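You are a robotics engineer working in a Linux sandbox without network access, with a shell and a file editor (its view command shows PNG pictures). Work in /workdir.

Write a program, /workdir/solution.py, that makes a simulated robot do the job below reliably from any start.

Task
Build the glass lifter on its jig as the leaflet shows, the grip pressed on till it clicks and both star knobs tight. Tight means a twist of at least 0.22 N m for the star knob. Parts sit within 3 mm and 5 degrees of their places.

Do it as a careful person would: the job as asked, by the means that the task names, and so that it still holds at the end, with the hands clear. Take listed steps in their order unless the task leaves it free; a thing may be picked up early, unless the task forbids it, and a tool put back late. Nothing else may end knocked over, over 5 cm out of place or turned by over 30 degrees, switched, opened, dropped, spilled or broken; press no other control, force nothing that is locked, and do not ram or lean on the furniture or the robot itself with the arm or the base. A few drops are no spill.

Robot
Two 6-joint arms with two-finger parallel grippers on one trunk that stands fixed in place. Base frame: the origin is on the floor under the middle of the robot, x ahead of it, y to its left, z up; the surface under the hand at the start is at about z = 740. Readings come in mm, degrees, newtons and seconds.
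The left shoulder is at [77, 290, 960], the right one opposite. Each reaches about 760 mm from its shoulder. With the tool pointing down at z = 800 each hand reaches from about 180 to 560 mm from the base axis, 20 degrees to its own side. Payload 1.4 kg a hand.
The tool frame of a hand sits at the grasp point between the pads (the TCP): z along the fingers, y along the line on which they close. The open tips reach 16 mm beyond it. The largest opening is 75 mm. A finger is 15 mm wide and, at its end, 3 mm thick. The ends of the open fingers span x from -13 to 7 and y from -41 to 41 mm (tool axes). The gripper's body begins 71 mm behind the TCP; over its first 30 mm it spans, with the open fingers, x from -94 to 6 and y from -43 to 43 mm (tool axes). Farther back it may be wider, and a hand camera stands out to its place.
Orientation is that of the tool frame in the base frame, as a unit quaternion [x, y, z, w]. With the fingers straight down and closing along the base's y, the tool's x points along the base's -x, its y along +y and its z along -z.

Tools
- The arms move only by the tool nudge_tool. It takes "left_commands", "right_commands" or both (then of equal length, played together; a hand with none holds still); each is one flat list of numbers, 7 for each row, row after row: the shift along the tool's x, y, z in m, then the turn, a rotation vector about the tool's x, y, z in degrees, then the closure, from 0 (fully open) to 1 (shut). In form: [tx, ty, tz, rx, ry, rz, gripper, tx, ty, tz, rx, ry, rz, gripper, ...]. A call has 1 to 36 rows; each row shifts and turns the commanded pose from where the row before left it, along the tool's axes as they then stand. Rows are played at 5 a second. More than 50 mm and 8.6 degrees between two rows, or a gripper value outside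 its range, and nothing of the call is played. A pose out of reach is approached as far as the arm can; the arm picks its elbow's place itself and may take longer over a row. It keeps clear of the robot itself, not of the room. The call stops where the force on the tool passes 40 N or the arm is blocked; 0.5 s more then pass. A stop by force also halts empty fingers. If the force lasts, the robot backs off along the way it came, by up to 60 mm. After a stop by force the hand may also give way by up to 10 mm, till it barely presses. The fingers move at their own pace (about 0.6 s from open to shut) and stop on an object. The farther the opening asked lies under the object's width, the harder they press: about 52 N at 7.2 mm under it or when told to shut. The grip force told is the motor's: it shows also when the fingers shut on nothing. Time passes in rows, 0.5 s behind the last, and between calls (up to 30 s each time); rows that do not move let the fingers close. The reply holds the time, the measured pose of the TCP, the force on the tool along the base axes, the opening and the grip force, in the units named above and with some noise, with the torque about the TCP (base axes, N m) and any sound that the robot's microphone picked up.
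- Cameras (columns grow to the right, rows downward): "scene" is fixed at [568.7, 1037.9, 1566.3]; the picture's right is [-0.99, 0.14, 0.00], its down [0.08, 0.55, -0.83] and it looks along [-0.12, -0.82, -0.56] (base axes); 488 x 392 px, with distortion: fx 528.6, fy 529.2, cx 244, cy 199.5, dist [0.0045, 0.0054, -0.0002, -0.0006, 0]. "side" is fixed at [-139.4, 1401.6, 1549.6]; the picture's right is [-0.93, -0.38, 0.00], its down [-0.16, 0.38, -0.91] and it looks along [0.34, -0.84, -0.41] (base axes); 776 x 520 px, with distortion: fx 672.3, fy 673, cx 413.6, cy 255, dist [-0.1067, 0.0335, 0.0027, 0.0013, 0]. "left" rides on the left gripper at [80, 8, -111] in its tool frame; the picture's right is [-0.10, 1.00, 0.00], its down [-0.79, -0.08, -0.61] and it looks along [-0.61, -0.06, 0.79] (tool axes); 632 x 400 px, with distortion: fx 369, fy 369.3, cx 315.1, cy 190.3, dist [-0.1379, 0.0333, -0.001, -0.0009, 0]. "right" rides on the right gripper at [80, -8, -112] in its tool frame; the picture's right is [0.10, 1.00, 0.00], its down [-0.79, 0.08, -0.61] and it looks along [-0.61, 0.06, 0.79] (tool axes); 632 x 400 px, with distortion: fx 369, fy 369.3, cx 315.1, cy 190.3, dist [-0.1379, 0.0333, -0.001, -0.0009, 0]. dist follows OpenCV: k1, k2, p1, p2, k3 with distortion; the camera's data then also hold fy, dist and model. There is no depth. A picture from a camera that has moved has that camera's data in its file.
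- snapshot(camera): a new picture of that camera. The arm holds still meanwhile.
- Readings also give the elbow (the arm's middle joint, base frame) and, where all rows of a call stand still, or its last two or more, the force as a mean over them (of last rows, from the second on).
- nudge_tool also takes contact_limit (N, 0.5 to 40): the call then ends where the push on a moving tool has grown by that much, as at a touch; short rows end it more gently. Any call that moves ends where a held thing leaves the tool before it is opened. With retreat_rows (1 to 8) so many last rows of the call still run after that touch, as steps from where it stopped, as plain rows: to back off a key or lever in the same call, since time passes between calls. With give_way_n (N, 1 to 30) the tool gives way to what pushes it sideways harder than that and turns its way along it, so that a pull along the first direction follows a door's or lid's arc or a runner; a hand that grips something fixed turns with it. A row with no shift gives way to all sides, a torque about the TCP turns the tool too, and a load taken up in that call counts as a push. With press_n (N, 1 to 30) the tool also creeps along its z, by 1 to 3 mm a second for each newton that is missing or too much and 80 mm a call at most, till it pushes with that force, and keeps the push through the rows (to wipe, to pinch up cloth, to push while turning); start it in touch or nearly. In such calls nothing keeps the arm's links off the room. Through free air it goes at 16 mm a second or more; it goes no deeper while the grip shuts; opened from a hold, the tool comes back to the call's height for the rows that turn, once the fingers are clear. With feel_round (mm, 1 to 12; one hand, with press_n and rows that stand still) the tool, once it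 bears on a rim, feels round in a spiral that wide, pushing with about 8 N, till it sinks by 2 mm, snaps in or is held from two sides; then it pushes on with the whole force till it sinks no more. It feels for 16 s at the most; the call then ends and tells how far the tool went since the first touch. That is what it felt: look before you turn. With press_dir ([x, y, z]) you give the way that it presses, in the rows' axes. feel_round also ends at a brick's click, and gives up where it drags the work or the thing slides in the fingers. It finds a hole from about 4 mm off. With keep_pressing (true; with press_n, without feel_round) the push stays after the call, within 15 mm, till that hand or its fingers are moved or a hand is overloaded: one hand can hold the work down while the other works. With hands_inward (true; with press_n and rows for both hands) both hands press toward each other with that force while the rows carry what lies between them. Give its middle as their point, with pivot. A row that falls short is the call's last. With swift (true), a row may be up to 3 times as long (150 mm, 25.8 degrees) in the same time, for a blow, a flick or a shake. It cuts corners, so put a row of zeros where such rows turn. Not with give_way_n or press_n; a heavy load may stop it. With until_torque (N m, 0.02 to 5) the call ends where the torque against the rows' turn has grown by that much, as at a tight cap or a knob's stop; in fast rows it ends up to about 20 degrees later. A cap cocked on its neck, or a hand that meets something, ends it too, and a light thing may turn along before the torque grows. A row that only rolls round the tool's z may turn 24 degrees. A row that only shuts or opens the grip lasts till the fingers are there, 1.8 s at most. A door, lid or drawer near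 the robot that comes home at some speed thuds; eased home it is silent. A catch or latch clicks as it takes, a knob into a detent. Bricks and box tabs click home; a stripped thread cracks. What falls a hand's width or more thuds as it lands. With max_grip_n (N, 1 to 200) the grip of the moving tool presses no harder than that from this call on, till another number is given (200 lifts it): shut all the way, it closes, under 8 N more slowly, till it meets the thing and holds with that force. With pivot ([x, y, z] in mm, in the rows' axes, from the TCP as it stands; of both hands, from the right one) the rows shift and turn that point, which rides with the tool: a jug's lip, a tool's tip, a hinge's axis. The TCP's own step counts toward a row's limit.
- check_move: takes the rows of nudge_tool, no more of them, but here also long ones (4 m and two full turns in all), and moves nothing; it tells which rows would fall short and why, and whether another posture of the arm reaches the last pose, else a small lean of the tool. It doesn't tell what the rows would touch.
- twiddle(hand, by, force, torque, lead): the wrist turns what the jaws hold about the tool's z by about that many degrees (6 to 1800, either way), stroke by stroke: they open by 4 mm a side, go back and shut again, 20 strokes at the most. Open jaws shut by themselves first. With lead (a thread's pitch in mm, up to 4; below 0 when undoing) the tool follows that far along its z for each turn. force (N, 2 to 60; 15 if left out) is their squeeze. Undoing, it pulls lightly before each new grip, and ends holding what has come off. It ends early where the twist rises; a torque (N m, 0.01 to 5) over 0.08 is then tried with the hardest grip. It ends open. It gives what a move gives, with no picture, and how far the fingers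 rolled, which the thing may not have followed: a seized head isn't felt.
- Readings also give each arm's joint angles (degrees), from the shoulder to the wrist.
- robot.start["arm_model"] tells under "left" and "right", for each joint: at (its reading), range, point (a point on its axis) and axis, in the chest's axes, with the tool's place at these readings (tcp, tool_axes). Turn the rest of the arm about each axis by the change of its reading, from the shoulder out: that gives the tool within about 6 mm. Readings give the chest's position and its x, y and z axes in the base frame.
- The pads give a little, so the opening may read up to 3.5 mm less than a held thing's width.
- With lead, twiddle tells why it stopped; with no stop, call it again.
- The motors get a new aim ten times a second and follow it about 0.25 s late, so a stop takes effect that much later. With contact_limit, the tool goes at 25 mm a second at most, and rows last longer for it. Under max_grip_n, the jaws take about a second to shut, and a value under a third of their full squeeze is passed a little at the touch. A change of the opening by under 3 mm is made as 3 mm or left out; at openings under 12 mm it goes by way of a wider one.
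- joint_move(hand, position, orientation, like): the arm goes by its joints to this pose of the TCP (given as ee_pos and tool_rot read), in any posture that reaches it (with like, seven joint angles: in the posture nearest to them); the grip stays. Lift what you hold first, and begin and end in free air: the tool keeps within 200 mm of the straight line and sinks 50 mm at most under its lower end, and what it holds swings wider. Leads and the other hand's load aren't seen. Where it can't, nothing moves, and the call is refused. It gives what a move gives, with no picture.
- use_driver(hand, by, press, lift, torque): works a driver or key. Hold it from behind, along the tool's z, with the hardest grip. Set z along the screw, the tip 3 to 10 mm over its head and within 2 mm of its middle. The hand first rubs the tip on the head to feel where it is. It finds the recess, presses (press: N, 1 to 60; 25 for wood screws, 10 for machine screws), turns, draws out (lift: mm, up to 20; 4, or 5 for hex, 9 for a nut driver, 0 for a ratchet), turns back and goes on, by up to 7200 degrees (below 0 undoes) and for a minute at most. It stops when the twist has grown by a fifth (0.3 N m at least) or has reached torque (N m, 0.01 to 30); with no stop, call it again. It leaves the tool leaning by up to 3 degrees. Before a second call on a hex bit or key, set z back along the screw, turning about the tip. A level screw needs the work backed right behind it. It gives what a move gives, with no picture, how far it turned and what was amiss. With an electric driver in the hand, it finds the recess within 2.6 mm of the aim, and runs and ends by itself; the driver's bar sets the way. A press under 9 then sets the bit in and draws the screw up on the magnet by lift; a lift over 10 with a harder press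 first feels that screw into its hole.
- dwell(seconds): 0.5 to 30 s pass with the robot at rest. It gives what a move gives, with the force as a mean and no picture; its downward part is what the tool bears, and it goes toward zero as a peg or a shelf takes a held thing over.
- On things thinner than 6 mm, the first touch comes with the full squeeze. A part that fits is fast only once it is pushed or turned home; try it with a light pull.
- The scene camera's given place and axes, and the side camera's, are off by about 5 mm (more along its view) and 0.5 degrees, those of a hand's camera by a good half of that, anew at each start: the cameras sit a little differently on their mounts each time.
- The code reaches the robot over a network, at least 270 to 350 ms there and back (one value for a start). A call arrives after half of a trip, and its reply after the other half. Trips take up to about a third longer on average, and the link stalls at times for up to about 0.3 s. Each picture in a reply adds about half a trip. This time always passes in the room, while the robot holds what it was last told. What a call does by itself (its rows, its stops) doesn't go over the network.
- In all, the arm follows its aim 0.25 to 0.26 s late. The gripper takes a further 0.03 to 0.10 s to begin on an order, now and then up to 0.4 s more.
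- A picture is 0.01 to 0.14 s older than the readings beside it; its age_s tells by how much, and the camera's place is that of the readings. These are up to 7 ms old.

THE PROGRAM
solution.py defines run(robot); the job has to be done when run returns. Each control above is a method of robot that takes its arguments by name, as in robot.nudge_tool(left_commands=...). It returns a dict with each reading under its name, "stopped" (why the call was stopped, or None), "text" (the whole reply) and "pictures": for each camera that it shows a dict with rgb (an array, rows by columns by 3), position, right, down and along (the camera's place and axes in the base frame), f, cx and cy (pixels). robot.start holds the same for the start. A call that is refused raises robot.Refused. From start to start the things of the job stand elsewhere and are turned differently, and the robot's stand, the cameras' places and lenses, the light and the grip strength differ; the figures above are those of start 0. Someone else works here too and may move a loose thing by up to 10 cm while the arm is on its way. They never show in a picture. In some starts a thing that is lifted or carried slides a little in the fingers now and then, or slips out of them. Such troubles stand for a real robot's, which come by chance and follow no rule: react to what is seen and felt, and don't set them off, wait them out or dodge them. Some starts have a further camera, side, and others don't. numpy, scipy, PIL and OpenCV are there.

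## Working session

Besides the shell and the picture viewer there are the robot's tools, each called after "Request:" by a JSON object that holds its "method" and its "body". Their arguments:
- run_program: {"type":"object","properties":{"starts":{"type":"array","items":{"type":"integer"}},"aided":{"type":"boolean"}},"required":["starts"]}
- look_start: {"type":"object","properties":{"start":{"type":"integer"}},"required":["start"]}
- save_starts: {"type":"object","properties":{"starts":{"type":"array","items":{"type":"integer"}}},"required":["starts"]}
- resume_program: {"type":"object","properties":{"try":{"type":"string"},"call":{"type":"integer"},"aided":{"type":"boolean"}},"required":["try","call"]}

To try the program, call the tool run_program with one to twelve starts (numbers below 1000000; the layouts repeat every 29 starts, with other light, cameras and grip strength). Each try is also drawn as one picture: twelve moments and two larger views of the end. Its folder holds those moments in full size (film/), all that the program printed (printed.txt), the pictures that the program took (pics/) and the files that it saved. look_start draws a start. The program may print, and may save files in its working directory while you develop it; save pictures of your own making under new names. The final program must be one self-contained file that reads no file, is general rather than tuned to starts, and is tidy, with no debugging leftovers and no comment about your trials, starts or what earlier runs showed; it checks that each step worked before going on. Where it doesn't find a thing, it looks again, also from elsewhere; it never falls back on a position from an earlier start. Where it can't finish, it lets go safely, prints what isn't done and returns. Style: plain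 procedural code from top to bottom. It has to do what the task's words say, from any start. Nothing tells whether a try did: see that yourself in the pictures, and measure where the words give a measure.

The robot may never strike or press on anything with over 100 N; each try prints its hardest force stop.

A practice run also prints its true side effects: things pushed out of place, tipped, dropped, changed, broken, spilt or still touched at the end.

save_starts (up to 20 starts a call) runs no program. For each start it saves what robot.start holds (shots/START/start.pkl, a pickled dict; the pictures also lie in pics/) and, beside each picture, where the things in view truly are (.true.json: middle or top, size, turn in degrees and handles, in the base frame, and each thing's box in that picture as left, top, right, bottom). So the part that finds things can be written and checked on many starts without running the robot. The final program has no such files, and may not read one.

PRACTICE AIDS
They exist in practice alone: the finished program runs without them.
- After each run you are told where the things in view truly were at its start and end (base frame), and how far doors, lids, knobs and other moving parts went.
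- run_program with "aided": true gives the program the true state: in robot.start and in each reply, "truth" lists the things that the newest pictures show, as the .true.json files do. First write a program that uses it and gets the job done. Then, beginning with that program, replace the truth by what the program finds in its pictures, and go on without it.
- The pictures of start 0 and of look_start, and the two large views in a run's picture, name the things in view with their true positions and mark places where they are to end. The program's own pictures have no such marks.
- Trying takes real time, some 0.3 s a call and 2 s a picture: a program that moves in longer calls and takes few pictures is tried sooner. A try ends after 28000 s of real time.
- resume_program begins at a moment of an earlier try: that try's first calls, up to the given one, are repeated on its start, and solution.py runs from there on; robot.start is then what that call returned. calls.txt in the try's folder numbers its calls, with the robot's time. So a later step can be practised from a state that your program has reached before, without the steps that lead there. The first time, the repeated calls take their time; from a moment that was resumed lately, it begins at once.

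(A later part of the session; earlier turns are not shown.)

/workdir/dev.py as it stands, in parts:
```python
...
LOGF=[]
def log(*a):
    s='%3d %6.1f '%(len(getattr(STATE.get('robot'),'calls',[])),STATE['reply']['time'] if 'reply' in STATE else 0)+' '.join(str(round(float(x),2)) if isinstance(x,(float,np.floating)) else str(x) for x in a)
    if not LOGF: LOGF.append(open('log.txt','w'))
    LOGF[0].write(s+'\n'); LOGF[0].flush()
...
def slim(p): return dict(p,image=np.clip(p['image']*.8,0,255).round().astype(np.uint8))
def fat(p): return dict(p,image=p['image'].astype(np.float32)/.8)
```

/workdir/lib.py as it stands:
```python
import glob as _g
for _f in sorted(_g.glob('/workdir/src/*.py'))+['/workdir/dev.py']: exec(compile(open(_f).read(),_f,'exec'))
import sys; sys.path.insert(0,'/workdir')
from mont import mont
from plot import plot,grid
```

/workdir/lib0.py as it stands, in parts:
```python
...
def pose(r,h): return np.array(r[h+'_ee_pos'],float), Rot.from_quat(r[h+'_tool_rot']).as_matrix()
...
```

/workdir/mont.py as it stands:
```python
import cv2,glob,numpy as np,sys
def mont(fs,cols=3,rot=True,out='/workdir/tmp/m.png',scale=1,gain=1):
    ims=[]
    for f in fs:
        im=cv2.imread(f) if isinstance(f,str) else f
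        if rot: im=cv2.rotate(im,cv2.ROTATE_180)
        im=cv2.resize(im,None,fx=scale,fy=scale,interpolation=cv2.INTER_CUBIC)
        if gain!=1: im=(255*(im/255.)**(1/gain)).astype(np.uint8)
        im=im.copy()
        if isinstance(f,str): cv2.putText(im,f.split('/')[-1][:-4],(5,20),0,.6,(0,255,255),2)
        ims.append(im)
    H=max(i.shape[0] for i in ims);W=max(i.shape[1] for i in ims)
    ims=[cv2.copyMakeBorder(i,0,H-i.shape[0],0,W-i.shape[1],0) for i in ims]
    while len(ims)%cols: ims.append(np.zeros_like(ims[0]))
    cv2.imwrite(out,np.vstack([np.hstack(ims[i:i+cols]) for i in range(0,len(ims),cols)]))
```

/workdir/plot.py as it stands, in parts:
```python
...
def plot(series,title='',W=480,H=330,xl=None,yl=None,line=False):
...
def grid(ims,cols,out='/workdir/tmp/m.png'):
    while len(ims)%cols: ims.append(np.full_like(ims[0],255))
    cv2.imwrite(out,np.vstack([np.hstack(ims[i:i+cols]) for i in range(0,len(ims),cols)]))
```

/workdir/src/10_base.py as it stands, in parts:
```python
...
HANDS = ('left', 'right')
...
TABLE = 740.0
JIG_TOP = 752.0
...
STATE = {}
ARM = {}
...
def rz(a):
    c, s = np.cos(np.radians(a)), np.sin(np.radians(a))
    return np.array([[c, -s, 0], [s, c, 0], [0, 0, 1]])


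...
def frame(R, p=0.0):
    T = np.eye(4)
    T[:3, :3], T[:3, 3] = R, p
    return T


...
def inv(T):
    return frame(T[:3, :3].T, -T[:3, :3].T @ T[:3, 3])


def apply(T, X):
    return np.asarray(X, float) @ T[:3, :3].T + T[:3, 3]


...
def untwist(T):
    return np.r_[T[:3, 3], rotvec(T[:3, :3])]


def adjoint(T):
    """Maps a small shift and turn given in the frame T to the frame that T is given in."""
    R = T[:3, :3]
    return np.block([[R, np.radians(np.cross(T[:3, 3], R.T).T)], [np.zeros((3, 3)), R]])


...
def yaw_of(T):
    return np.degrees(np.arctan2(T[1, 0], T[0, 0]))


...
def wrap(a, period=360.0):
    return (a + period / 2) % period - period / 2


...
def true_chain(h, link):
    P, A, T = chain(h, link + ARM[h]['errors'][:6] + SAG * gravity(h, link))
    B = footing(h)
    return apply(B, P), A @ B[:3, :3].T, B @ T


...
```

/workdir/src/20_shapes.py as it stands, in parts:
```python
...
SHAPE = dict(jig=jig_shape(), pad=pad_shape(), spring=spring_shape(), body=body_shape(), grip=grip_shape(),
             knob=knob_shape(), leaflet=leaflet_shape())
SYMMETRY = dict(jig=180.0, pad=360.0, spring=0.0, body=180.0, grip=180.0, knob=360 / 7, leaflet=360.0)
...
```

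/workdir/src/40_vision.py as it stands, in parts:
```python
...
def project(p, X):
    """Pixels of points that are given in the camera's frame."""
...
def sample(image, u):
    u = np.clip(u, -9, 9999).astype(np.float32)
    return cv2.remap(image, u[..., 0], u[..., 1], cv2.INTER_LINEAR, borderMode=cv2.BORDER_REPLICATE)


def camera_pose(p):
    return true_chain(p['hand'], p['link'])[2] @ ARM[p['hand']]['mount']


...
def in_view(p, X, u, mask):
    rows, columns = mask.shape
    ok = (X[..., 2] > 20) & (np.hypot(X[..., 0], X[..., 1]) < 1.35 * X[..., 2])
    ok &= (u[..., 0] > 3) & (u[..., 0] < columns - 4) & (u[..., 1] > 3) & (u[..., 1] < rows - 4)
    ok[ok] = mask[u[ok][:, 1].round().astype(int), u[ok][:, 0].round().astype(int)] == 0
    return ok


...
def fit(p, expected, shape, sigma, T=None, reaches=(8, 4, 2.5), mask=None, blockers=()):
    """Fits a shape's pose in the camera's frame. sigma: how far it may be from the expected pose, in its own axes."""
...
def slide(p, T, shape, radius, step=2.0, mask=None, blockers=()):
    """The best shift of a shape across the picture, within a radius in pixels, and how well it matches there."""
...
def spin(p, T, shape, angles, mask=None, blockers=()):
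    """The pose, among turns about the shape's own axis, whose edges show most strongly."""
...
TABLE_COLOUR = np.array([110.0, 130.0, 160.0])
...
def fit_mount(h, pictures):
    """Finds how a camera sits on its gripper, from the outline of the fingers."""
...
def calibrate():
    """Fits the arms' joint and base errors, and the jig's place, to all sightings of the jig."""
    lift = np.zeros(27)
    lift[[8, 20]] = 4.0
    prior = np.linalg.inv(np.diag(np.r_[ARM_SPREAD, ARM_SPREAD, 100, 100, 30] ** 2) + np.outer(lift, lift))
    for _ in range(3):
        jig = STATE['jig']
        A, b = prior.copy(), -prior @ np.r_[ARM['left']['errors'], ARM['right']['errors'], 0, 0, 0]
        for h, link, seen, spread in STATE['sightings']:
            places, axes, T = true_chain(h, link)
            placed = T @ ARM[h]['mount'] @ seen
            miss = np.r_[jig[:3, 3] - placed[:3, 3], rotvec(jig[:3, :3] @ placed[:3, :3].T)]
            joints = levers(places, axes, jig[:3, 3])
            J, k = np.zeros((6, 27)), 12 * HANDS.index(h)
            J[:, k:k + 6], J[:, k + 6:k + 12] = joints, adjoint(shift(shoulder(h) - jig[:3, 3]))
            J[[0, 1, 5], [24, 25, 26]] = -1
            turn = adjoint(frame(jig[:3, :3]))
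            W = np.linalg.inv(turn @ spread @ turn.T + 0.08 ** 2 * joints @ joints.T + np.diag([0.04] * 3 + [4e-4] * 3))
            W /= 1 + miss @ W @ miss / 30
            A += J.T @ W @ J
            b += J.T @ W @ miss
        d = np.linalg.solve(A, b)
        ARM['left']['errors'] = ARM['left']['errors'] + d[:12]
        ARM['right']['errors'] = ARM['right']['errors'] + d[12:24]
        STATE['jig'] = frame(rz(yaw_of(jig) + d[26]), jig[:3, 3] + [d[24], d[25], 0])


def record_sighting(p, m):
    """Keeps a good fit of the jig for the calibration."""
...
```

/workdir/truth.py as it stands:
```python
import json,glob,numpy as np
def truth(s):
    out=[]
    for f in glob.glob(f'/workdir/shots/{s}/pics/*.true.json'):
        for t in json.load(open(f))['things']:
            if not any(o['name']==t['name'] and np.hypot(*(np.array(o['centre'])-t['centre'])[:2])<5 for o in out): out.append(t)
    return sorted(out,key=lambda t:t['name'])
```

Request:
{"method": "run_program", "body": {"starts": [0,1,2,3,6,7,9,12,14,16,17,18], "aided": true}}

```text
start 0: the program ran to its end; ended at 236 s after 81 calls; force stops 0; side effects: none; picture: runs/009_start0/film.png
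truly, at the start (base frame, mm): suction pad middle [486.0, 279.0, 763.0], turned 152.0 degrees; coil spring middle [663.0, -29.0, 747.0], turned 39.0 degrees; suction pad middle [426.0, -283.0, 763.0], turned -28.0 degrees; coil spring middle [581.0, -114.0, 747.0], turned 134.0 degrees; lifter body middle [362.0, -1.0, 766.0], turned -95.0 degrees; handle grip middle [637.0, -402.0, 747.0], turned 67.0 degrees; star knob middle [606.0, 180.0, 749.0], turned -167.0 degrees; star knob middle [481.0, -453.0, 749.0], turned 27.0 degrees
truly, at the end (base frame, mm): suction pad middle [486.0, 279.0, 763.0], turned 152.0 degrees; coil spring middle [663.0, -29.0, 747.0], turned 39.0 degrees; suction pad middle [426.0, -283.0, 763.0], turned -28.0 degrees; coil spring middle [581.0, -114.0, 747.0], turned 134.0 degrees; lifter body middle [362.0, -1.0, 766.0], turned -95.0 degrees; handle grip middle [637.0, -402.0, 747.0], turned 67.0 degrees; star knob middle [606.0, 180.0, 749.0], turned -167.0 degrees; star knob middle [481.0, -453.0, 749.0], turned 27.0 degrees
left 2.1:1 1.2:3 1.3:2 1.2:2 1.3:2 1.7:1
right 1.1:1 2.4:3 1.3:1 2.0:6 1.3:1 1.0:2

start 1: the program ran to its end; ended at 225 s after 73 calls; force stops 0; side effects: none; picture: runs/009_start1/film.png
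truly, at the start (base frame, mm): suction pad middle [370.0, 319.0, 763.0], turned 58.0 degrees; coil spring middle [212.0, 264.0, 747.0], turned -41.0 degrees; suction pad middle [288.0, -269.0, 763.0], turned 2.0 degrees; coil spring middle [272.0, -393.0, 747.0], turned 162.0 degrees; lifter body middle [263.0, 14.0, 766.0], turned -99.0 degrees; handle grip middle [516.0, -210.0, 747.0], turned 118.0 degrees; star knob middle [531.0, 153.0, 749.0], turned -173.0 degrees; star knob middle [370.0, -429.0, 749.0], turned 107.0 degrees; leaflet middle [690.0, 65.0, 873.0], turned -94.0 degrees
truly, at the end (base frame, mm): suction pad middle [370.0, 319.0, 763.0], turned 58.0 degrees; coil spring middle [212.0, 264.0, 747.0], turned -41.0 degrees; suction pad middle [288.0, -269.0, 763.0], turned 2.0 degrees; coil spring middle [272.0, -393.0, 747.0], turned 162.0 degrees; lifter body middle [263.0, 14.0, 766.0], turned -99.0 degrees; handle grip middle [516.0, -210.0, 747.0], turned 118.0 degrees; star knob middle [531.0, 153.0, 749.0], turned -173.0 degrees; star knob middle [370.0, -429.0, 749.0], turned 107.0 degrees
left 1.5:1 1.3:2 0.8:0 1.2:2 2.1:3 1.3:3
right 0.3:0 1.2:3 1.6:2 0.5:0 0.6:0 1.6:1

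start 2: the program ran to its end; ended at 243 s after 88 calls; force stops 0; side effects: none; picture: runs/009_start2/film.png
truly, at the start (base frame, mm): suction pad middle [283.0, 141.0, 763.0], turned -110.0 degrees; coil spring middle [508.0, -67.0, 747.0], turned 102.0 degrees; suction pad middle [269.0, -454.0, 763.0], turned -91.0 degrees; coil spring middle [504.0, -427.0, 747.0], turned -16.0 degrees; lifter body middle [252.0, -152.0, 766.0], turned -85.0 degrees; handle grip middle [429.0, -647.0, 747.0], turned 2.0 degrees; star knob middle [443.0, 148.0, 749.0], turned 62.0 degrees; star knob middle [513.0, -262.0, 749.0], turned 72.0 degrees; leaflet middle [691.0, -219.0, 873.0], turned -92.0 degrees
truly, at the end (base frame, mm): suction pad middle [283.0, 141.0, 763.0], turned -110.0 degrees; coil spring middle [508.0, -67.0, 747.0], turned 102.0 degrees; suction pad middle [269.0, -454.0, 763.0], turned -91.0 degrees; coil spring middle [504.0, -427.0, 747.0], turned -16.0 degrees; lifter body middle [252.0, -152.0, 766.0], turned -85.0 degrees; handle grip middle [429.0, -647.0, 747.0], turned 2.0 degrees; star knob middle [443.0, 148.0, 749.0], turned 62.0 degrees; star knob middle [513.0, -262.0, 749.0], turned 72.0 degrees
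left 2.0:2 1.1:2 0.9:2 1.3:15 0.9:1 0.9:1
right 4.2:4 2.4:2 2.6:1 0.8:0 0.8:1 1.9:1

start 3: the program ran to its end; ended at 227 s after 76 calls; force stops 0; side effects: none; picture: runs/009_start3/film.png
truly, at the start (base frame, mm): suction pad middle [502.0, 418.0, 763.0], turned -76.0 degrees; coil spring middle [682.0, 354.0, 747.0], turned 147.0 degrees; suction pad middle [426.0, -229.0, 763.0], turned -11.0 degrees; coil spring middle [389.0, -360.0, 747.0], turned -43.0 degrees; lifter body middle [346.0, 10.0, 766.0], turned -87.0 degrees; handle grip middle [607.0, -237.0, 747.0], turned -97.0 degrees; star knob middle [591.0, 245.0, 749.0], turned 105.0 degrees; star knob middle [528.0, -410.0, 749.0], turned -164.0 degrees
truly, at the end (base frame, mm): suction pad middle [502.0, 418.0, 763.0], turned -76.0 degrees; coil spring middle [682.0, 354.0, 747.0], turned 147.0 degrees; suction pad middle [426.0, -229.0, 763.0], turned -11.0 degrees; coil spring middle [389.0, -360.0, 747.0], turned -43.0 degrees; lifter body middle [346.0, 10.0, 766.0], turned -87.0 degrees; handle grip middle [607.0, -237.0, 747.0], turned -97.0 degrees; star knob middle [591.0, 245.0, 749.0], turned 105.0 degrees; star knob middle [528.0, -410.0, 749.0], turned -164.0 degrees
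left 3.1:3 1.6:2 1.0:8 1.3:1 2.2:4 0.6:0
right 0.4:0 0.4:0 0.8:0 0.8:0 1.3:1 1.3:1

start 6: the program ran to its end; ended at 217 s after 73 calls; force stops 0; side effects: none; picture: runs/009_start6/film.png
truly, at the start (base frame, mm): suction pad middle [566.0, 168.0, 763.0], turned -37.0 degrees; coil spring middle [263.0, 99.0, 747.0], turned 37.0 degrees; suction pad middle [319.0, -504.0, 763.0], turned 2.0 degrees; coil spring middle [539.0, -130.0, 747.0], turned -93.0 degrees; lifter body middle [312.0, -196.0, 766.0], turned -96.0 degrees; handle grip middle [484.0, -583.0, 747.0], turned 70.0 degrees; star knob middle [481.0, 334.0, 749.0], turned -171.0 degrees; star knob middle [455.0, -364.0, 749.0], turned 92.0 degrees; leaflet middle [718.0, -222.0, 873.0], turned -99.0 degrees
truly, at the end (base frame, mm): suction pad middle [566.0, 168.0, 763.0], turned -37.0 degrees; coil spring middle [263.0, 99.0, 747.0], turned 37.0 degrees; suction pad middle [319.0, -504.0, 763.0], turned 2.0 degrees; coil spring middle [539.0, -130.0, 747.0], turned -93.0 degrees; lifter body middle [312.0, -196.0, 766.0], turned -96.0 degrees; handle grip middle [484.0, -583.0, 747.0], turned 70.0 degrees; star knob middle [481.0, 334.0, 749.0], turned -171.0 degrees; star knob middle [455.0, -364.0, 749.0], turned 92.0 degrees
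left 2.3:1 2.9:1 0.7:0 0.8:1 2.1:3 0.8:0
right 1.6:2 0.9:1 1.1:4 1.0:1 1.1:1 1.4:2

start 7: the program ran to its end; ended at 230 s after 80 calls; force stops 0; side effects: none; picture: runs/009_start7/film.png
truly, at the start (base frame, mm): suction pad middle [437.0, 325.0, 763.0], turned 6.0 degrees; coil spring middle [665.0, 51.0, 747.0], turned 130.0 degrees; suction pad middle [529.0, -378.0, 763.0], turned 130.0 degrees; coil spring middle [427.0, -219.0, 747.0], turned 101.0 degrees; lifter body middle [401.0, -17.0, 766.0], turned -89.0 degrees; handle grip middle [654.0, -378.0, 747.0], turned -89.0 degrees; star knob middle [568.0, 313.0, 749.0], turned 83.0 degrees; star knob middle [362.0, -307.0, 749.0], turned -65.0 degrees
truly, at the end (base frame, mm): suction pad middle [437.0, 325.0, 763.0], turned 6.0 degrees; coil spring middle [665.0, 51.0, 747.0], turned 130.0 degrees; suction pad middle [529.0, -378.0, 763.0], turned 130.0 degrees; coil spring middle [427.0, -219.0, 747.0], turned 101.0 degrees; lifter body middle [401.0, -17.0, 766.0], turned -89.0 degrees; handle grip middle [654.0, -378.0, 747.0], turned -89.0 degrees; star knob middle [568.0, 313.0, 749.0], turned 83.0 degrees; star knob middle [362.0, -307.0, 749.0], turned -65.0 degrees
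left 1.9:4 1.2:1 0.7:0 2.5:3 2.0:2 0.7:0
right 2.0:2 1.6:2 1.3:2 1.7:2 2.4:3 1.1:3

start 9: the program ran to its end; ended at 228 s after 75 calls; force stops 0; side effects: none; picture: runs/009_start9/film.png
truly, at the start (base frame, mm): suction pad middle [558.0, 256.0, 763.0], turned -26.0 degrees; coil spring middle [389.0, 149.0, 747.0], turned 81.0 degrees; suction pad middle [264.0, -448.0, 763.0], turned -58.0 degrees; coil spring middle [413.0, -381.0, 747.0], turned -139.0 degrees; lifter body middle [270.0, -148.0, 766.0], turned -91.0 degrees; handle grip middle [473.0, -312.0, 747.0], turned -100.0 degrees; star knob middle [338.0, 235.0, 749.0], turned -109.0 degrees; star knob middle [506.0, -439.0, 749.0], turned -92.0 degrees; leaflet middle [611.0, -128.0, 873.0], turned -91.0 degrees
truly, at the end (base frame, mm): suction pad middle [558.0, 256.0, 763.0], turned -26.0 degrees; coil spring middle [389.0, 149.0, 747.0], turned 81.0 degrees; suction pad middle [264.0, -448.0, 763.0], turned -58.0 degrees; coil spring middle [413.0, -381.0, 747.0], turned -139.0 degrees; lifter body middle [270.0, -148.0, 766.0], turned -91.0 degrees; handle grip middle [473.0, -312.0, 747.0], turned -100.0 degrees; star knob middle [338.0, 235.0, 749.0], turned -109.0 degrees; star knob middle [506.0, -439.0, 749.0], turned -92.0 degrees
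left 1.0:2 2.0:2 0.4:0 1.5:1 2.0:2 0.6:1
right 0.8:3 0.3:0 0.9:1 1.4:2 1.2:5 0.4:0

start 12: the program ran to its end; ended at 235 s after 81 calls; force stops 0; side effects: none; picture: runs/009_start12/film.png
truly, at the start (base frame, mm): suction pad middle [341.0, 263.0, 763.0], turned -172.0 degrees; coil spring middle [429.0, 193.0, 747.0], turned -74.0 degrees; suction pad middle [295.0, -366.0, 763.0], turned 178.0 degrees; coil spring middle [402.0, -357.0, 747.0], turned 7.0 degrees; lifter body middle [296.0, 8.0, 766.0], turned 111.0 degrees; handle grip middle [540.0, -460.0, 747.0], turned 9.0 degrees; star knob middle [571.0, 358.0, 749.0], turned 138.0 degrees; star knob middle [616.0, -234.0, 749.0], turned -6.0 degrees; leaflet middle [697.0, 23.0, 873.0], turned -91.0 degrees
truly, at the end (base frame, mm): suction pad middle [341.0, 263.0, 763.0], turned -172.0 degrees; coil spring middle [429.0, 193.0, 747.0], turned -74.0 degrees; suction pad middle [295.0, -366.0, 763.0], turned 178.0 degrees; coil spring middle [402.0, -357.0, 747.0], turned 7.0 degrees; lifter body middle [296.0, 8.0, 766.0], turned 111.0 degrees; handle grip middle [540.0, -460.0, 747.0], turned 9.0 degrees; star knob middle [571.0, 358.0, 749.0], turned 138.0 degrees; star knob middle [616.0, -234.0, 749.0], turned -6.0 degrees
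left 1.6:3 1.7:2 0.1:0 2.8:1 1.2:1 0.8:0
right 1.4:4 0.6:0 1.2:2 1.0:1 1.4:7 1.5:4

start 14: the program ran to its end; ended at 222 s after 76 calls; force stops 0; side effects: none; picture: runs/009_start14/film.png
truly, at the start (base frame, mm): suction pad middle [433.0, 220.0, 763.0], turned 138.0 degrees; coil spring middle [324.0, 110.0, 747.0], turned 113.0 degrees; suction pad middle [366.0, -343.0, 763.0], turned -100.0 degrees; coil spring middle [589.0, -376.0, 747.0], turned -100.0 degrees; lifter body middle [367.0, -98.0, 766.0], turned -95.0 degrees; handle grip middle [687.0, -516.0, 747.0], turned 127.0 degrees; star knob middle [670.0, 296.0, 749.0], turned -125.0 degrees; star knob middle [509.0, -480.0, 749.0], turned 96.0 degrees
truly, at the end (base frame, mm): suction pad middle [433.0, 220.0, 763.0], turned 138.0 degrees; coil spring middle [324.0, 110.0, 747.0], turned 113.0 degrees; suction pad middle [366.0, -343.0, 763.0], turned -100.0 degrees; coil spring middle [589.0, -376.0, 747.0], turned -100.0 degrees; lifter body middle [367.0, -98.0, 766.0], turned -95.0 degrees; handle grip middle [687.0, -516.0, 747.0], turned 127.0 degrees; star knob middle [670.0, 296.0, 749.0], turned -125.0 degrees; star knob middle [509.0, -480.0, 749.0], turned 96.0 degrees
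left 1.4:1 1.0:1 0.3:0 0.9:1 1.5:1 0.9:1
right 1.5:3 0.8:6 1.2:3 0.3:0 2.1:2 1.2:1

start 16: the program ran to its end; ended at 216 s after 70 calls; force stops 0; side effects: none; picture: runs/009_start16/film.png
truly, at the start (base frame, mm): suction pad middle [417.0, 344.0, 763.0], turned 179.0 degrees; coil spring middle [495.0, 193.0, 747.0], turned 9.0 degrees; suction pad middle [429.0, -367.0, 763.0], turned 90.0 degrees; coil spring middle [352.0, -458.0, 747.0], turned 18.0 degrees; lifter body middle [350.0, -121.0, 766.0], turned -92.0 degrees; handle grip middle [771.0, -378.0, 747.0], turned 27.0 degrees; star knob middle [647.0, 263.0, 749.0], turned 79.0 degrees; star knob middle [676.0, -484.0, 749.0], turned -123.0 degrees
truly, at the end (base frame, mm): suction pad middle [417.0, 344.0, 763.0], turned 179.0 degrees; coil spring middle [495.0, 193.0, 747.0], turned 9.0 degrees; suction pad middle [429.0, -367.0, 763.0], turned 90.0 degrees; coil spring middle [352.0, -458.0, 747.0], turned 18.0 degrees; lifter body middle [350.0, -121.0, 766.0], turned -92.0 degrees; handle grip middle [771.0, -378.0, 747.0], turned 27.0 degrees; star knob middle [647.0, 263.0, 749.0], turned 79.0 degrees; star knob middle [676.0, -484.0, 749.0], turned -123.0 degrees
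left 1.7:2 1.5:1 0.9:0 1.2:1 1.1:3 1.2:1
right 1.4:2 1.2:2 1.3:1 0.3:0 0.6:0 1.5:1

start 17: the program ran to its end; ended at 215 s after 72 calls; force stops 0; side effects: none; picture: runs/009_start17/film.png
truly, at the start (base frame, mm): suction pad middle [380.0, 363.0, 763.0], turned 79.0 degrees; coil spring middle [618.0, 278.0, 747.0], turned -170.0 degrees; suction pad middle [462.0, -421.0, 763.0], turned 40.0 degrees; coil spring middle [441.0, -218.0, 747.0], turned -41.0 degrees; lifter body middle [354.0, 30.0, 766.0], turned -82.0 degrees; handle grip middle [654.0, -359.0, 747.0], turned -76.0 degrees; star knob middle [691.0, 310.0, 749.0], turned -149.0 degrees; star knob middle [536.0, -245.0, 749.0], turned -44.0 degrees
truly, at the end (base frame, mm): suction pad middle [380.0, 363.0, 763.0], turned 79.0 degrees; coil spring middle [618.0, 278.0, 747.0], turned -170.0 degrees; suction pad middle [462.0, -421.0, 763.0], turned 40.0 degrees; coil spring middle [441.0, -218.0, 747.0], turned -41.0 degrees; lifter body middle [354.0, 30.0, 766.0], turned -82.0 degrees; handle grip middle [654.0, -359.0, 747.0], turned -76.0 degrees; star knob middle [691.0, 310.0, 749.0], turned -149.0 degrees; star knob middle [536.0, -245.0, 749.0], turned -44.0 degrees
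left 2.2:2 1.9:1 0.8:1 1.1:1 1.3:2 0.7:1
right 1.8:3 1.5:1 1.3:1 0.6:0 2.1:1 3.6:2

start 18: the program ran to its end; ended at 217 s after 69 calls; force stops 0; side effects: none; picture: runs/009_start18/film.png
truly, at the start (base frame, mm): suction pad middle [407.0, 160.0, 763.0], turned -129.0 degrees; coil spring middle [623.0, 201.0, 747.0], turned 59.0 degrees; suction pad middle [379.0, -426.0, 763.0], turned -137.0 degrees; coil spring middle [609.0, -183.0, 747.0], turned 169.0 degrees; lifter body middle [364.0, -146.0, 766.0], turned -96.0 degrees; handle grip middle [703.0, -460.0, 747.0], turned 57.0 degrees; star knob middle [479.0, 328.0, 749.0], turned 145.0 degrees; star knob middle [543.0, -498.0, 749.0], turned 18.0 degrees
truly, at the end (base frame, mm): suction pad middle [407.0, 160.0, 763.0], turned -129.0 degrees; coil spring middle [623.0, 201.0, 747.0], turned 59.0 degrees; suction pad middle [379.0, -426.0, 763.0], turned -137.0 degrees; coil spring middle [609.0, -183.0, 747.0], turned 169.0 degrees; lifter body middle [364.0, -146.0, 766.0], turned -96.0 degrees; handle grip middle [703.0, -460.0, 747.0], turned 57.0 degrees; star knob middle [479.0, 328.0, 749.0], turned 145.0 degrees; star knob middle [543.0, -498.0, 749.0], turned 18.0 degrees
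left 2.0:2 1.9:2 0.7:0 0.5:0 2.6:1 1.7:1
right 1.4:1 0.7:0 0.6:0 1.6:1 0.7:1 2.4:4
```

```bash
cd /workdir && cat > src/50_find.py <<'E'
# ------------------------------------------------------------------ finding the parts

CELL = 2.0
CORNER = np.array([130.0, -780.0])
GRID = CORNER + CELL * np.stack(np.meshgrid(np.arange(390), np.arange(690), indexing='ij'), -1)
HUES = dict(table=(0, 0), grey=(0.37, 0.16), wood=(0.92, 0.54), yellow=(1.44, 1.05), red=(1.68, 0.33))
# colour, height of the face that shows it, width of the clear margin around the part, turns to try
LOOKS = dict(jig=('wood', 0, 20, range(0, 180, 6)), body=('yellow', 15, 20, range(0, 180, 8)),
             pad=('grey', 5, 12, [0]), spring=('grey', 7, 10, [0]), grip=('dark', 8, 10, range(0, 180, 10)),
             knob=('red', 14, 10, [0]))
COUNT = dict(pad=2, spring=2, body=1, grip=1, knob=2)


def colours(p):
    """How much each pixel looks like each material, from 0 to 1."""
    if 'colours' not in p:
        light = np.log((cv2.GaussianBlur(p['image'], (0, 0), 0.9) + 6) / TABLE_COLOUR).astype(np.float32)
        u, v = light[..., 0] - light[..., 2], light[..., 1] - light[..., 2]
        nearest = np.argmin([(u - a) ** 2 + 2 * (v - b) ** 2 for a, b in HUES.values()], 0)
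        maps = {name: (nearest == k).astype(np.float32) for k, name in enumerate(HUES)}
        maps['grey'] = np.clip((u - 0.08) / 0.16, 0, 1) * (nearest < 2)
        maps['dark'] = maps['grey'] * np.clip(1 - 3 * light.mean(2), 0, 1)
        p['colours'] = maps
    return p['colours']


def from_above(p, height, images, mask=None, farthest=620.0):
    """Lays images onto the level grid at a height. Gives them, and which cells the picture shows."""
    X = apply(inv(camera_pose(p)), np.dstack([GRID, np.full(GRID.shape[:2], height)]))
    u = project(p, X)
    seen = in_view(p, X, u, p['mask'] if mask is None else mask) & (np.linalg.norm(X, axis=2) < farthest)
    return [sample(image, u) for image in images], seen.astype(np.float32)


def footprint(kind, T, size, corner):
    """The cells that a part covers."""
    cells = np.zeros(size, np.uint8)
    for corners in SHAPE[kind]['corners']:
        hull = cv2.convexHull(((apply(T, corners)[:, 1::-1] - corner[::-1]) / CELL * 16).round().astype(np.int32))
        cv2.fillConvexPoly(cells, hull, 1, shift=4)
    return cells


def grown(cells, mm):
    n = 2 * int(round(mm / CELL)) + 1
    return cv2.dilate(cells, cv2.getStructuringElement(cv2.MORPH_ELLIPSE, (n, n)))


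def candidates(p, kind, floor, near=None, radius=0.0, most=4):
    """Places where the colours suggest a part, best first."""
    colour, height, margin, turns = LOOKS[kind]
    (own, table), seen = from_above(p, floor + height, [colours(p)[colour], colours(p)['table']])
    half = int((max(np.linalg.norm(c[:, :2], axis=1).max() for c in SHAPE[kind]['corners']) + margin + 6) / CELL)
    matches = []
    for turn in turns:
        inside = footprint(kind, frame(rz(turn)), (2 * half + 1,) * 2, -half * CELL * np.ones(2))
        around = grown(inside, margin + 4) - grown(inside, 4)
        terms = ((2 * own - 1) * seen, inside), ((0.5 * table - 1.5 * own) * seen, around)
        matches.append(sum(cv2.filter2D(a, -1, k / np.float32(k.sum()), borderType=0) for a, k in terms))
    best, match, found = np.argmax(matches, 0), np.max(matches, 0), []
    if near is not None:
        match[np.linalg.norm(GRID - near[:2], axis=2) > radius] = 0
    while len(found) < most and match.max() > 0.4:
        cell = np.unravel_index(match.argmax(), match.shape)
        found.append((frame(rz(turns[best[cell]]), [*GRID[cell], floor]), match[cell]))
        match[np.linalg.norm(GRID - GRID[cell], axis=2) < CELL * half] = 0
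    return found


def match_part(p, kind, T, level=(1.5, 0.7), search=8.0, turns=(), mask=None, blockers=()):
    """Fits a part that rests near a pose. level: how well its height and lean are known. Adds the world pose."""
    camera, shape = camera_pose(p), SHAPE[kind]
    expected = inv(camera) @ T
    sigma = [2 * search, 2 * search, level[0], level[1], level[1], 0.01 if kind == 'spring' else 15]
    radius = np.clip(search * p['f'] / max(expected[2, 3], 80), 4, 60)
    start = slide(p, expected, shape, radius, max(1.0, radius / 12), mask, blockers)[0]
    ray = start[:3, 3]
    start[:3, 3] = ray * (expected[:3, 2] @ expected[:3, 3]) / (expected[:3, 2] @ ray)
    m = fit(p, expected, shape, sigma, start, (9, 5, 3) if kind in ('jig', 'body') else (5, 3), mask, blockers)
    if len(turns):
        start = spin(p, m['T'], shape, turns, mask, blockers)
        m = fit(p, start, shape, sigma, None, (3,), mask, blockers)
    m = fit(p, frame(expected[:3, :3] @ rz(yaw_of(inv(expected) @ m['T'])), expected[:3, 3]), shape, sigma, m['T'],
            (2.5,), mask, blockers)
    return dict(m, kind=kind, pose=camera @ m['T'])


def find(p, kind, near=None, radius=0.0, floor=TABLE):
    """The parts of a kind that a picture shows, best first."""
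    turns = dict(pad=np.arange(0, 360, 4), knob=np.arange(-24, 25, 4)).get(kind, ())
    found = [dict(match_part(p, kind, T, turns=turns), colour=colour) for T, colour in candidates(p, kind, floor, near, radius)]
    return sorted(found, key=lambda m: -m['score'])


def find_jig(pictures):
    """Finds the jig in the pictures and calibrates the arms on it."""
    for p in pictures:
        for T, _ in candidates(p, 'jig', JIG_TOP, most=1):
            m = match_part(p, 'jig', T, (20, 4), 20)
            log('jig', p['hand'], m['pose'][:3, 3], m['score'], m['count'], m['share'])  #D
            if m['share'] > 0.6 and record_sighting(p, m) and 'jig' not in STATE:
                STATE['jig'] = frame(rz(yaw_of(m['pose']) % 180), [*m['pose'][:2, 3], JIG_TOP])
    if 'jig' not in STATE:
        return False
    for level, search in (((8, 2), 20), ((3, 1), 6)):
        calibrate()
        STATE['sightings'] = []
        for p in pictures:
            record_sighting(p, match_part(p, 'jig', STATE['jig'], level, search))
    calibrate()
    return True


E
python - <<'E'
import re
s=open('/workdir/src/40_vision.py').read()
s=s.replace("""            placed = T @ ARM[h]['mount'] @ seen
""","""            placed = T @ ARM[h]['mount'] @ seen
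            half_turn = frame(rz(180 * (placed[:3, 0] @ jig[:3, 0] < 0)))
            placed = placed @ half_turn
""").replace("turn = adjoint(frame(jig[:3, :3]))","turn = adjoint(frame(jig[:3, :3]) @ half_turn)")
open('/workdir/src/40_vision.py','w').write(s)
E
cat > t11.py <<'E'
exec(open('lib.py').read())
from truth import truth
import os
LOGF.append(open('tmp/log.txt','w'))
def load(s,run='009'):
    P,A=pickle.load(open(f'runs/{run}_start{s}/survey.pkl','rb')); ARM.update(A); STATE.clear(); STATE.update(sightings=[])
    return [fat(p) for p in P]
if __name__=='__main__':
  for s in map(int,sys.argv[1:]):
    P=load(s); t=time.time()
    for h in HANDS: fit_mount(h,[p for p in P if p['hand']==h])
    t1=time.time(); ok=find_jig(P); t2=time.time()
    res=[]
    for h,link,seen,sp in STATE['sightings']:
        res.append(untwist(inv(STATE['jig'])@true_chain(h,link)[2]@ARM[h]['mount']@seen))
    print(s,ok,STATE['jig'][:2,3],round(yaw_of(STATE['jig']),1),[sum(x[0]==h for x in STATE['sightings']) for h in HANDS],np.sqrt(np.mean(np.square(res),0)),'%.1f %.1f'%(t1-t,t2-t1))
    pickle.dump(([slim({k:v for k,v in p.items() if k!='colours'}) for p in P],ARM,STATE),open(f'tmp/cal{s}.pkl','wb'))
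E
python t11.py 0 1 2 3 6 7 9 12 14 16 17 18; head -20 tmp/log.txt; grep mount tmp/log.txt | cut -c12-
```

```text
0 True [504.75 -37.67] 89.2 [6, 5] [0.77 1.16 1.01 0.3  0.18 0.18] 0.4 13.9
1 True [406.85 -26.82] 90.9 [5, 4] [0.68 0.52 0.76 0.25 0.23 0.12] 0.3 12.5
2 True [ 402.6  -186.48] 89.5 [3, 5] [1.09 0.75 0.67 0.46 0.22 0.15] 0.2 12.9
3 True [507.3   22.06] 90.4 [6, 5] [1.27 1.1  0.91 0.31 0.22 0.17] 0.2 12.9
6 True [ 460.81 -124.01] 90.7 [4, 5] [1.46 1.34 1.3  0.42 0.33 0.17] 0.2 13.0
7 True [559.26 -67.98] 91.3 [6, 5] [1.1  1.19 1.04 0.24 0.18 0.17] 0.2 13.3
9 True [404.36 -75.36] 91.0 [4, 4] [0.73 1.03 0.97 0.15 0.19 0.2 ] 0.3 13.1
12 True [451.91 -87.13] 89.5 [5, 5] [0.86 0.65 0.85 0.35 0.16 0.17] 0.2 13.3
14 True [ 502.92 -121.11] 90.7 [5, 5] [0.67 0.99 1.13 0.26 0.17 0.12] 0.4 13.1
16 True [483.06 -77.19] 90.6 [6, 5] [0.93 1.01 0.8  0.19 0.2  0.16] 0.2 14.1
17 True [507.41  26.6 ] 91.1 [6, 5] [1.47 1.19 0.79 0.23 0.16 0.21] 0.3 14.1
18 True [ 505.   -116.61] 91.7 [5, 5] [0.98 0.85 1.12 0.24 0.15 0.12] 0.4 13.6
  0    0.0 left mount [ 1.44 -4.77  4.87 -0.27  0.37  0.08] [0.97 1.   1.   0.97 0.97 0.95 0.99]
  0    0.0 right mount [-0.58  3.61 -2.04 -0.13  0.02  0.04] [0.98 1.   1.   0.88 1.   1.   0.97]
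  0    0.0 jig left [476.19 -31.28 730.06] 0.98 366 0.95
  0    0.0 jig right [ 427.6  -723.36  748.3 ] 0.3 45 0.46
  0    0.0 jig left [456.22 -22.73 724.36] 0.98 147 0.38
  0    0.0 jig left [470.58  12.89 760.84] 0.52 119 0.65
  0    0.0 jig left [477.36  -4.46 742.61] 0.55 173 0.88
  0    0.0 jig left [466.71 -26.65 732.79] 0.84 201 0.63
  0    0.0 jig right [ 198.97 -625.87  749.11] 0.16 59 0.93
  0    0.0 jig right [ 544.25 -728.31  743.37] 0.33 74 0.65
  0    0.0 jig right [494.84 -33.7  738.66] 0.93 284 0.86
  0    0.0 left mount [-0.78 -0.19  2.79  0.09  0.14  0.05] [0.99 1.   0.88 1.   1.   0.95 0.96]
  0    0.0 right mount [ 2.74 -1.53  2.2  -0.11  0.13  0.12] [0.96 0.93 1.   0.95 1.   0.97 0.94]
  0    0.0 jig left [393.49 -24.96 739.82] 0.96 267 0.7
  0    0.0 jig right [390.21 -45.1  736.14] 0.99 341 0.87
  0    0.0 jig left [396.33 -23.06 742.58] 0.97 183 0.57
  0    0.0 jig left [395.48 -22.7  740.26] 0.99 199 0.63
  0    0.0 jig left [393.89 -24.94 741.02] 0.99 213 0.62
  0    0.0 jig right [ 586.35 -726.94  718.77] 0.36 71 0.6
  0    0.0 jig right [ 583.9  -713.95  734.37] 0.35 91 0.76
left mount [ 1.44 -4.77  4.87 -0.27  0.37  0.08] [0.97 1.   1.   0.97 0.97 0.95 0.99]
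right mount [-0.58  3.61 -2.04 -0.13  0.02  0.04] [0.98 1.   1.   0.88 1.   1.   0.97]
left mount [-0.78 -0.19  2.79  0.09  0.14  0.05] [0.99 1.   0.88 1.   1.   0.95 0.96]
right mount [ 2.74 -1.53  2.2  -0.11  0.13  0.12] [0.96 0.93 1.   0.95 1.   0.97 0.94]
left mount [-1.22 -0.16 -1.06  0.05 -0.1   0.17] [0.99 0.95 0.97 0.97 1.   1.   0.99]
right mount [-2.87  1.05 -0.91 -0.1  -0.1  -0.15] [0.96 1.   0.97 1.   0.97 1.   1.  ]
left mount [-2.38  1.34 -2.83 -0.14  0.24  0.17] [1.   1.   1.   0.97 0.9  1.   0.99]
right mount [-0.93 -0.27  8.29  0.04 -0.06  0.22] [0.98 0.82 1.   0.9  1.   1.   0.98]
left mount [-1.51 -1.19  0.43 -0.23  0.36  0.03] [0.66 1.   1.   1.   0.93 1.   0.99]
right mount [ 0.48  2.84 -0.1  -0.26 -0.02 -0.3 ] [0.99 0.95 0.97 0.97 0.93 1.   1.  ]
left mount [-1.92 -0.54  1.39 -0.07  0.18  0.44] [0.99 1.   0.93 1.   0.85 1.   0.96]
right mount [-0.63 -0.23  8.45 -0.29 -0.24  0.17] [0.97 0.97 0.97 0.8  0.95 1.   0.99]
left mount [-4.36  2.7   3.02 -0.3  -0.07  0.02] [0.94 1.   1.   0.93 0.97 0.9  0.97]
right mount [ 1.72 -0.4  -1.74  0.06 -0.36 -0.05] [0.98 1.   0.95 0.97 1.   0.97 1.  ]
left mount [ 2.32  2.55  1.08 -0.28  0.1  -0.22] [1.   1.   0.7  1.   0.97 0.95 1.  ]
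right mount [ 1.19 -2.05  5.9  -0.09  0.08 -0.44] [0.97 1.   1.   1.   0.95 0.97 1.  ]
left mount [-1.53 -0.58  0.26 -0.33  0.02  0.21] [0.97 0.97 0.95 1.   0.9  0.97 0.99]
right mount [-0.35  1.66  1.94 -0.43 -0.03 -0.08] [0.97 1.   0.97 0.97 1.   1.   1.  ]
left mount [ 1.64  1.03  1.57 -0.21  0.18 -0.14] [0.99 1.   1.   1.   0.95 1.   0.99]
right mount [ 1.41  1.    5.45 -0.42 -0.4   0.05] [0.93 1.   0.95 0.97 0.97 1.   0.98]
left mount [-0.39 -0.13  3.31 -0.27  0.52  0.13] [1.   0.97 0.93 0.97 0.88 1.   0.96]
right mount [ 2.32  0.11  0.81 -0.14 -0.06  0.12] [0.95 0.88 1.   0.82 0.97 1.   1.  ]
left mount [ 0.55 -0.33 -2.58  0.24  0.17 -0.32] [0.95 1.   0.97 1.   0.93 1.   0.98]
right mount [ 2.6   0.05  3.19  0.09 -0.06  0.09] [0.97 1.   0.95 0.95 1.   1.   0.96]
```

```bash
cd /workdir && python - <<'E'
s=open('/workdir/src/50_find.py').read()
a=s.index('def from_above'); b=s.index('def footprint')
s=s[:a]+'''def from_above(p, places, height, images, mask=None, farthest=620.0):
    """Lays images onto level places at a height. Gives them, and which places the picture shows."""
    X = apply(inv(camera_pose(p)), np.dstack([places, np.full(places.shape[:2], height)]))
    u = project(p, X)
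    seen = in_view(p, X, u, p['mask'] if mask is None else mask) & (np.linalg.norm(X, axis=2) < farthest)
    return [sample(image, u) for image in images], seen.astype(np.float32)


'''+s[b:]
a=s.index('def candidates'); b=s.index('def match_part')
s=s[:a]+'''def candidates(p, kind, floor, near=None, radius=0.0, most=4):
    """Places where the colours suggest a part, best first."""
    colour, height, margin, turns = LOOKS[kind]
    half = int((max(np.linalg.norm(c[:, :2], axis=1).max() for c in SHAPE[kind]['corners']) + margin + 6) / CELL)
    stride = 3 if half > 60 else 1
    half -= half % stride
    places = GRID[::stride, ::stride]
    if near is not None:
        span = np.arange(-(radius + half * CELL), radius + half * CELL, stride * CELL)
        places = near[:2] + np.dstack(np.meshgrid(span, span, indexing='ij'))
    (own, table), seen = from_above(p, places, floor + height, [colours(p)[colour], colours(p)['table']])
    matches = []
    for turn in turns:
        inside = footprint(kind, frame(rz(turn)), (2 * half + 1,) * 2, -half * CELL * np.ones(2))
        around = grown(inside, margin + 4) - grown(inside, 4)
        terms = (2 * own - 1, inside[::stride, ::stride]), (0.5 * table - 1.5 * own, around[::stride, ::stride])
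        matches.append(sum(cv2.filter2D(a * seen, -1, k / np.float32(k.sum()), borderType=0) for a, k in terms))
    best, match, found = np.argmax(matches, 0), np.max(matches, 0), []
    if near is not None:
        match[np.linalg.norm(places - near[:2], axis=2) > radius] = 0
    while len(found) < most and match.max() > 0.4:
        cell = np.unravel_index(match.argmax(), match.shape)
        found.append((frame(rz(turns[best[cell]]), [*places[cell], floor]), match[cell]))
        match[np.linalg.norm(places - places[cell], axis=2) < CELL * half] = 0
    return found


'''+s[b:]
open('/workdir/src/50_find.py','w').write(s)
E
cat > t12.py <<'E'
exec(open('t11.py').read().split("if __name__")[0])
NAME=dict(pad='suction pad',spring='coil spring',body='lifter body',grip='handle grip',knob='star knob')
def tparts(s,kind):
    out=[]
    for t in truth(s%29):
        if t['name']==NAME[kind]:
            c=np.array(t['centre'][:2]); 
            if kind=='pad': c=c-6.5*rz(t['yaw'])[:2,0]
            out.append((c,t['yaw']))
    return out
def loadcal(s):
    P,A,S=pickle.load(open(f'tmp/cal{s}.pkl','rb')); ARM.update(A); STATE.clear(); STATE.update(S); return [fat(p) for p in P]
if __name__=='__main__':
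  rec=[]
  for s in map(int,sys.argv[1:]):
    P=loadcal(s); t0=time.time()
    for kind in COUNT:
        tp=tparts(s,kind)
        for i,p in enumerate(P):
            for m in find(p,kind):
                d=[np.linalg.norm(m['pose'][:2,3]-c) for c,y in tp]; k=int(np.argmin(d))
                rec.append(dict(s=s,kind=kind,i=i,k=k,d=d[k],yaw=wrap(yaw_of(m['pose'])-tp[k][1],SYMMETRY[kind] or 1),score=m['score'],count=m['count'],share=m['share'],colour=m['colour'],pose=m['pose'],dist=np.linalg.norm(m['T'][:3,3])))
    print(s,round(time.time()-t0,1),end='; ')
  pickle.dump(rec,open('tmp/rec.pkl','wb'))
  ims=[]
  for kind in COUNT:
    r=[x for x in rec if x['kind']==kind]
    ims.append(plot([([x['colour'] for x in r if f(x)]+[.4],[x['score'] for x in r if f(x)]+[0]) for f in (lambda x:x['d']>25,lambda x:x['d']<=25)],kind,420,300))
  grid(ims,3)
E
python t12.py 0 1 2 3 6 7 9 12 14 16 17 18
```

```text
0 20.1; 1 16.1; 2 17.7; 3 21.8; 6 20.2; 7 24.5; 9 23.8; 12 17.6; 14 16.9; 16 17.0; 17 18.1; 18 19.0; 
```

View /workdir/tmp/m.png

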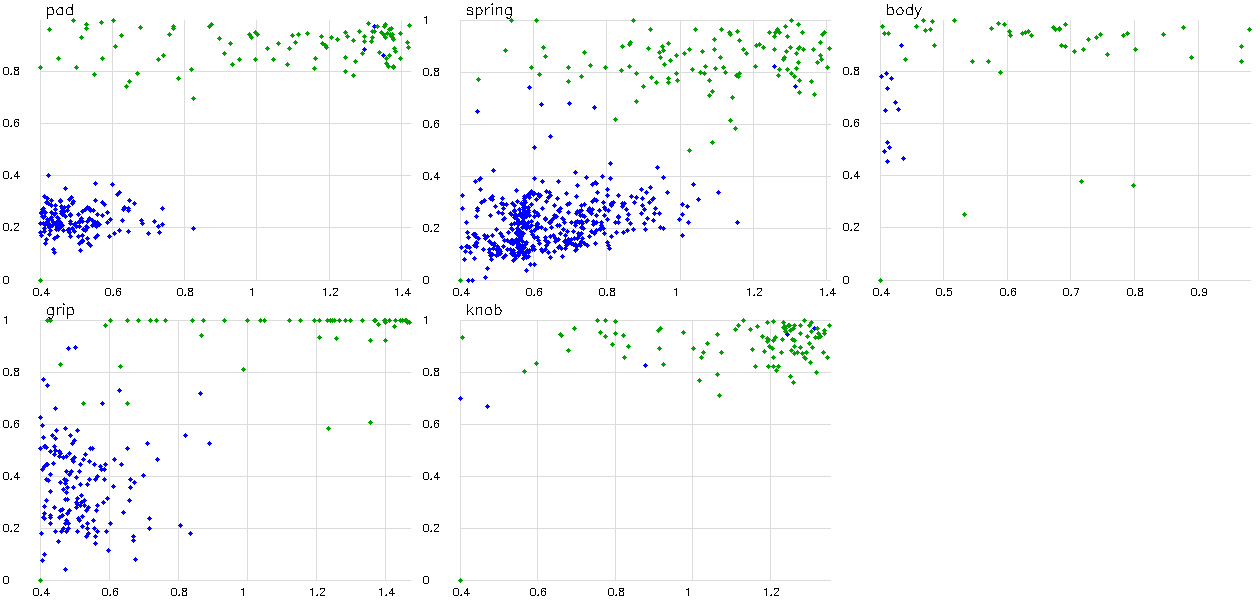

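```bash
cd /workdir && cat > t13.py <<'E'
exec(open('t12.py').read().split("if __name__")[0])
rec=pickle.load(open('tmp/rec.pkl','rb'))
for x in rec:
    if x['d']>25 and x['score']>.65 and x['kind']!='body' or x['d']<25 and x['score']<.6: print(x['s'],x['kind'],x['i'],'d %.0f sc %.2f col %.2f sh %.2f n %d dist %d'%(x['d'],x['score'],x['colour'],x['share'],x['count'],x['dist']),x['pose'][:3,3].round())
for s in sorted(set(x['s'] for x in rec)):
    o=[]
    for kind in COUNT:
        for k in range(COUNT[kind]):
            r=[x for x in rec if x['s']==s and x['kind']==kind and x['k']==k and x['d']<35 and x['score']>.65]
            o.append('%s %d/%.1f/%.0f'%(kind[:2],len(r),max([x['score']*x['colour']*x['share'] for x in r]+[0]),np.std([x['pose'][:2,3] for x in r],0).max() if r else 0)+('/%d'%sum(abs(x['yaw'])>6 for x in r) if kind in('pad','grip','body') else ''))
    print(s,*o,sep='  ')
E
python t13.py
```

```text
Traceback (most recent call last):
  File "/workdir/t13.py", line 1, in <module>
    exec(open('t12.py').read().split("if __name__")[0])
    ~~~~^^^^^^^^^^^^^^^^^^^^^^^^^^^^^^^^^^^^^^^^^^^^^^^
  File "<string>", line 1
    exec(open('t11.py').read().split("
                                     ^
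SyntaxError: unterminated string literal (detected at line 1)
```

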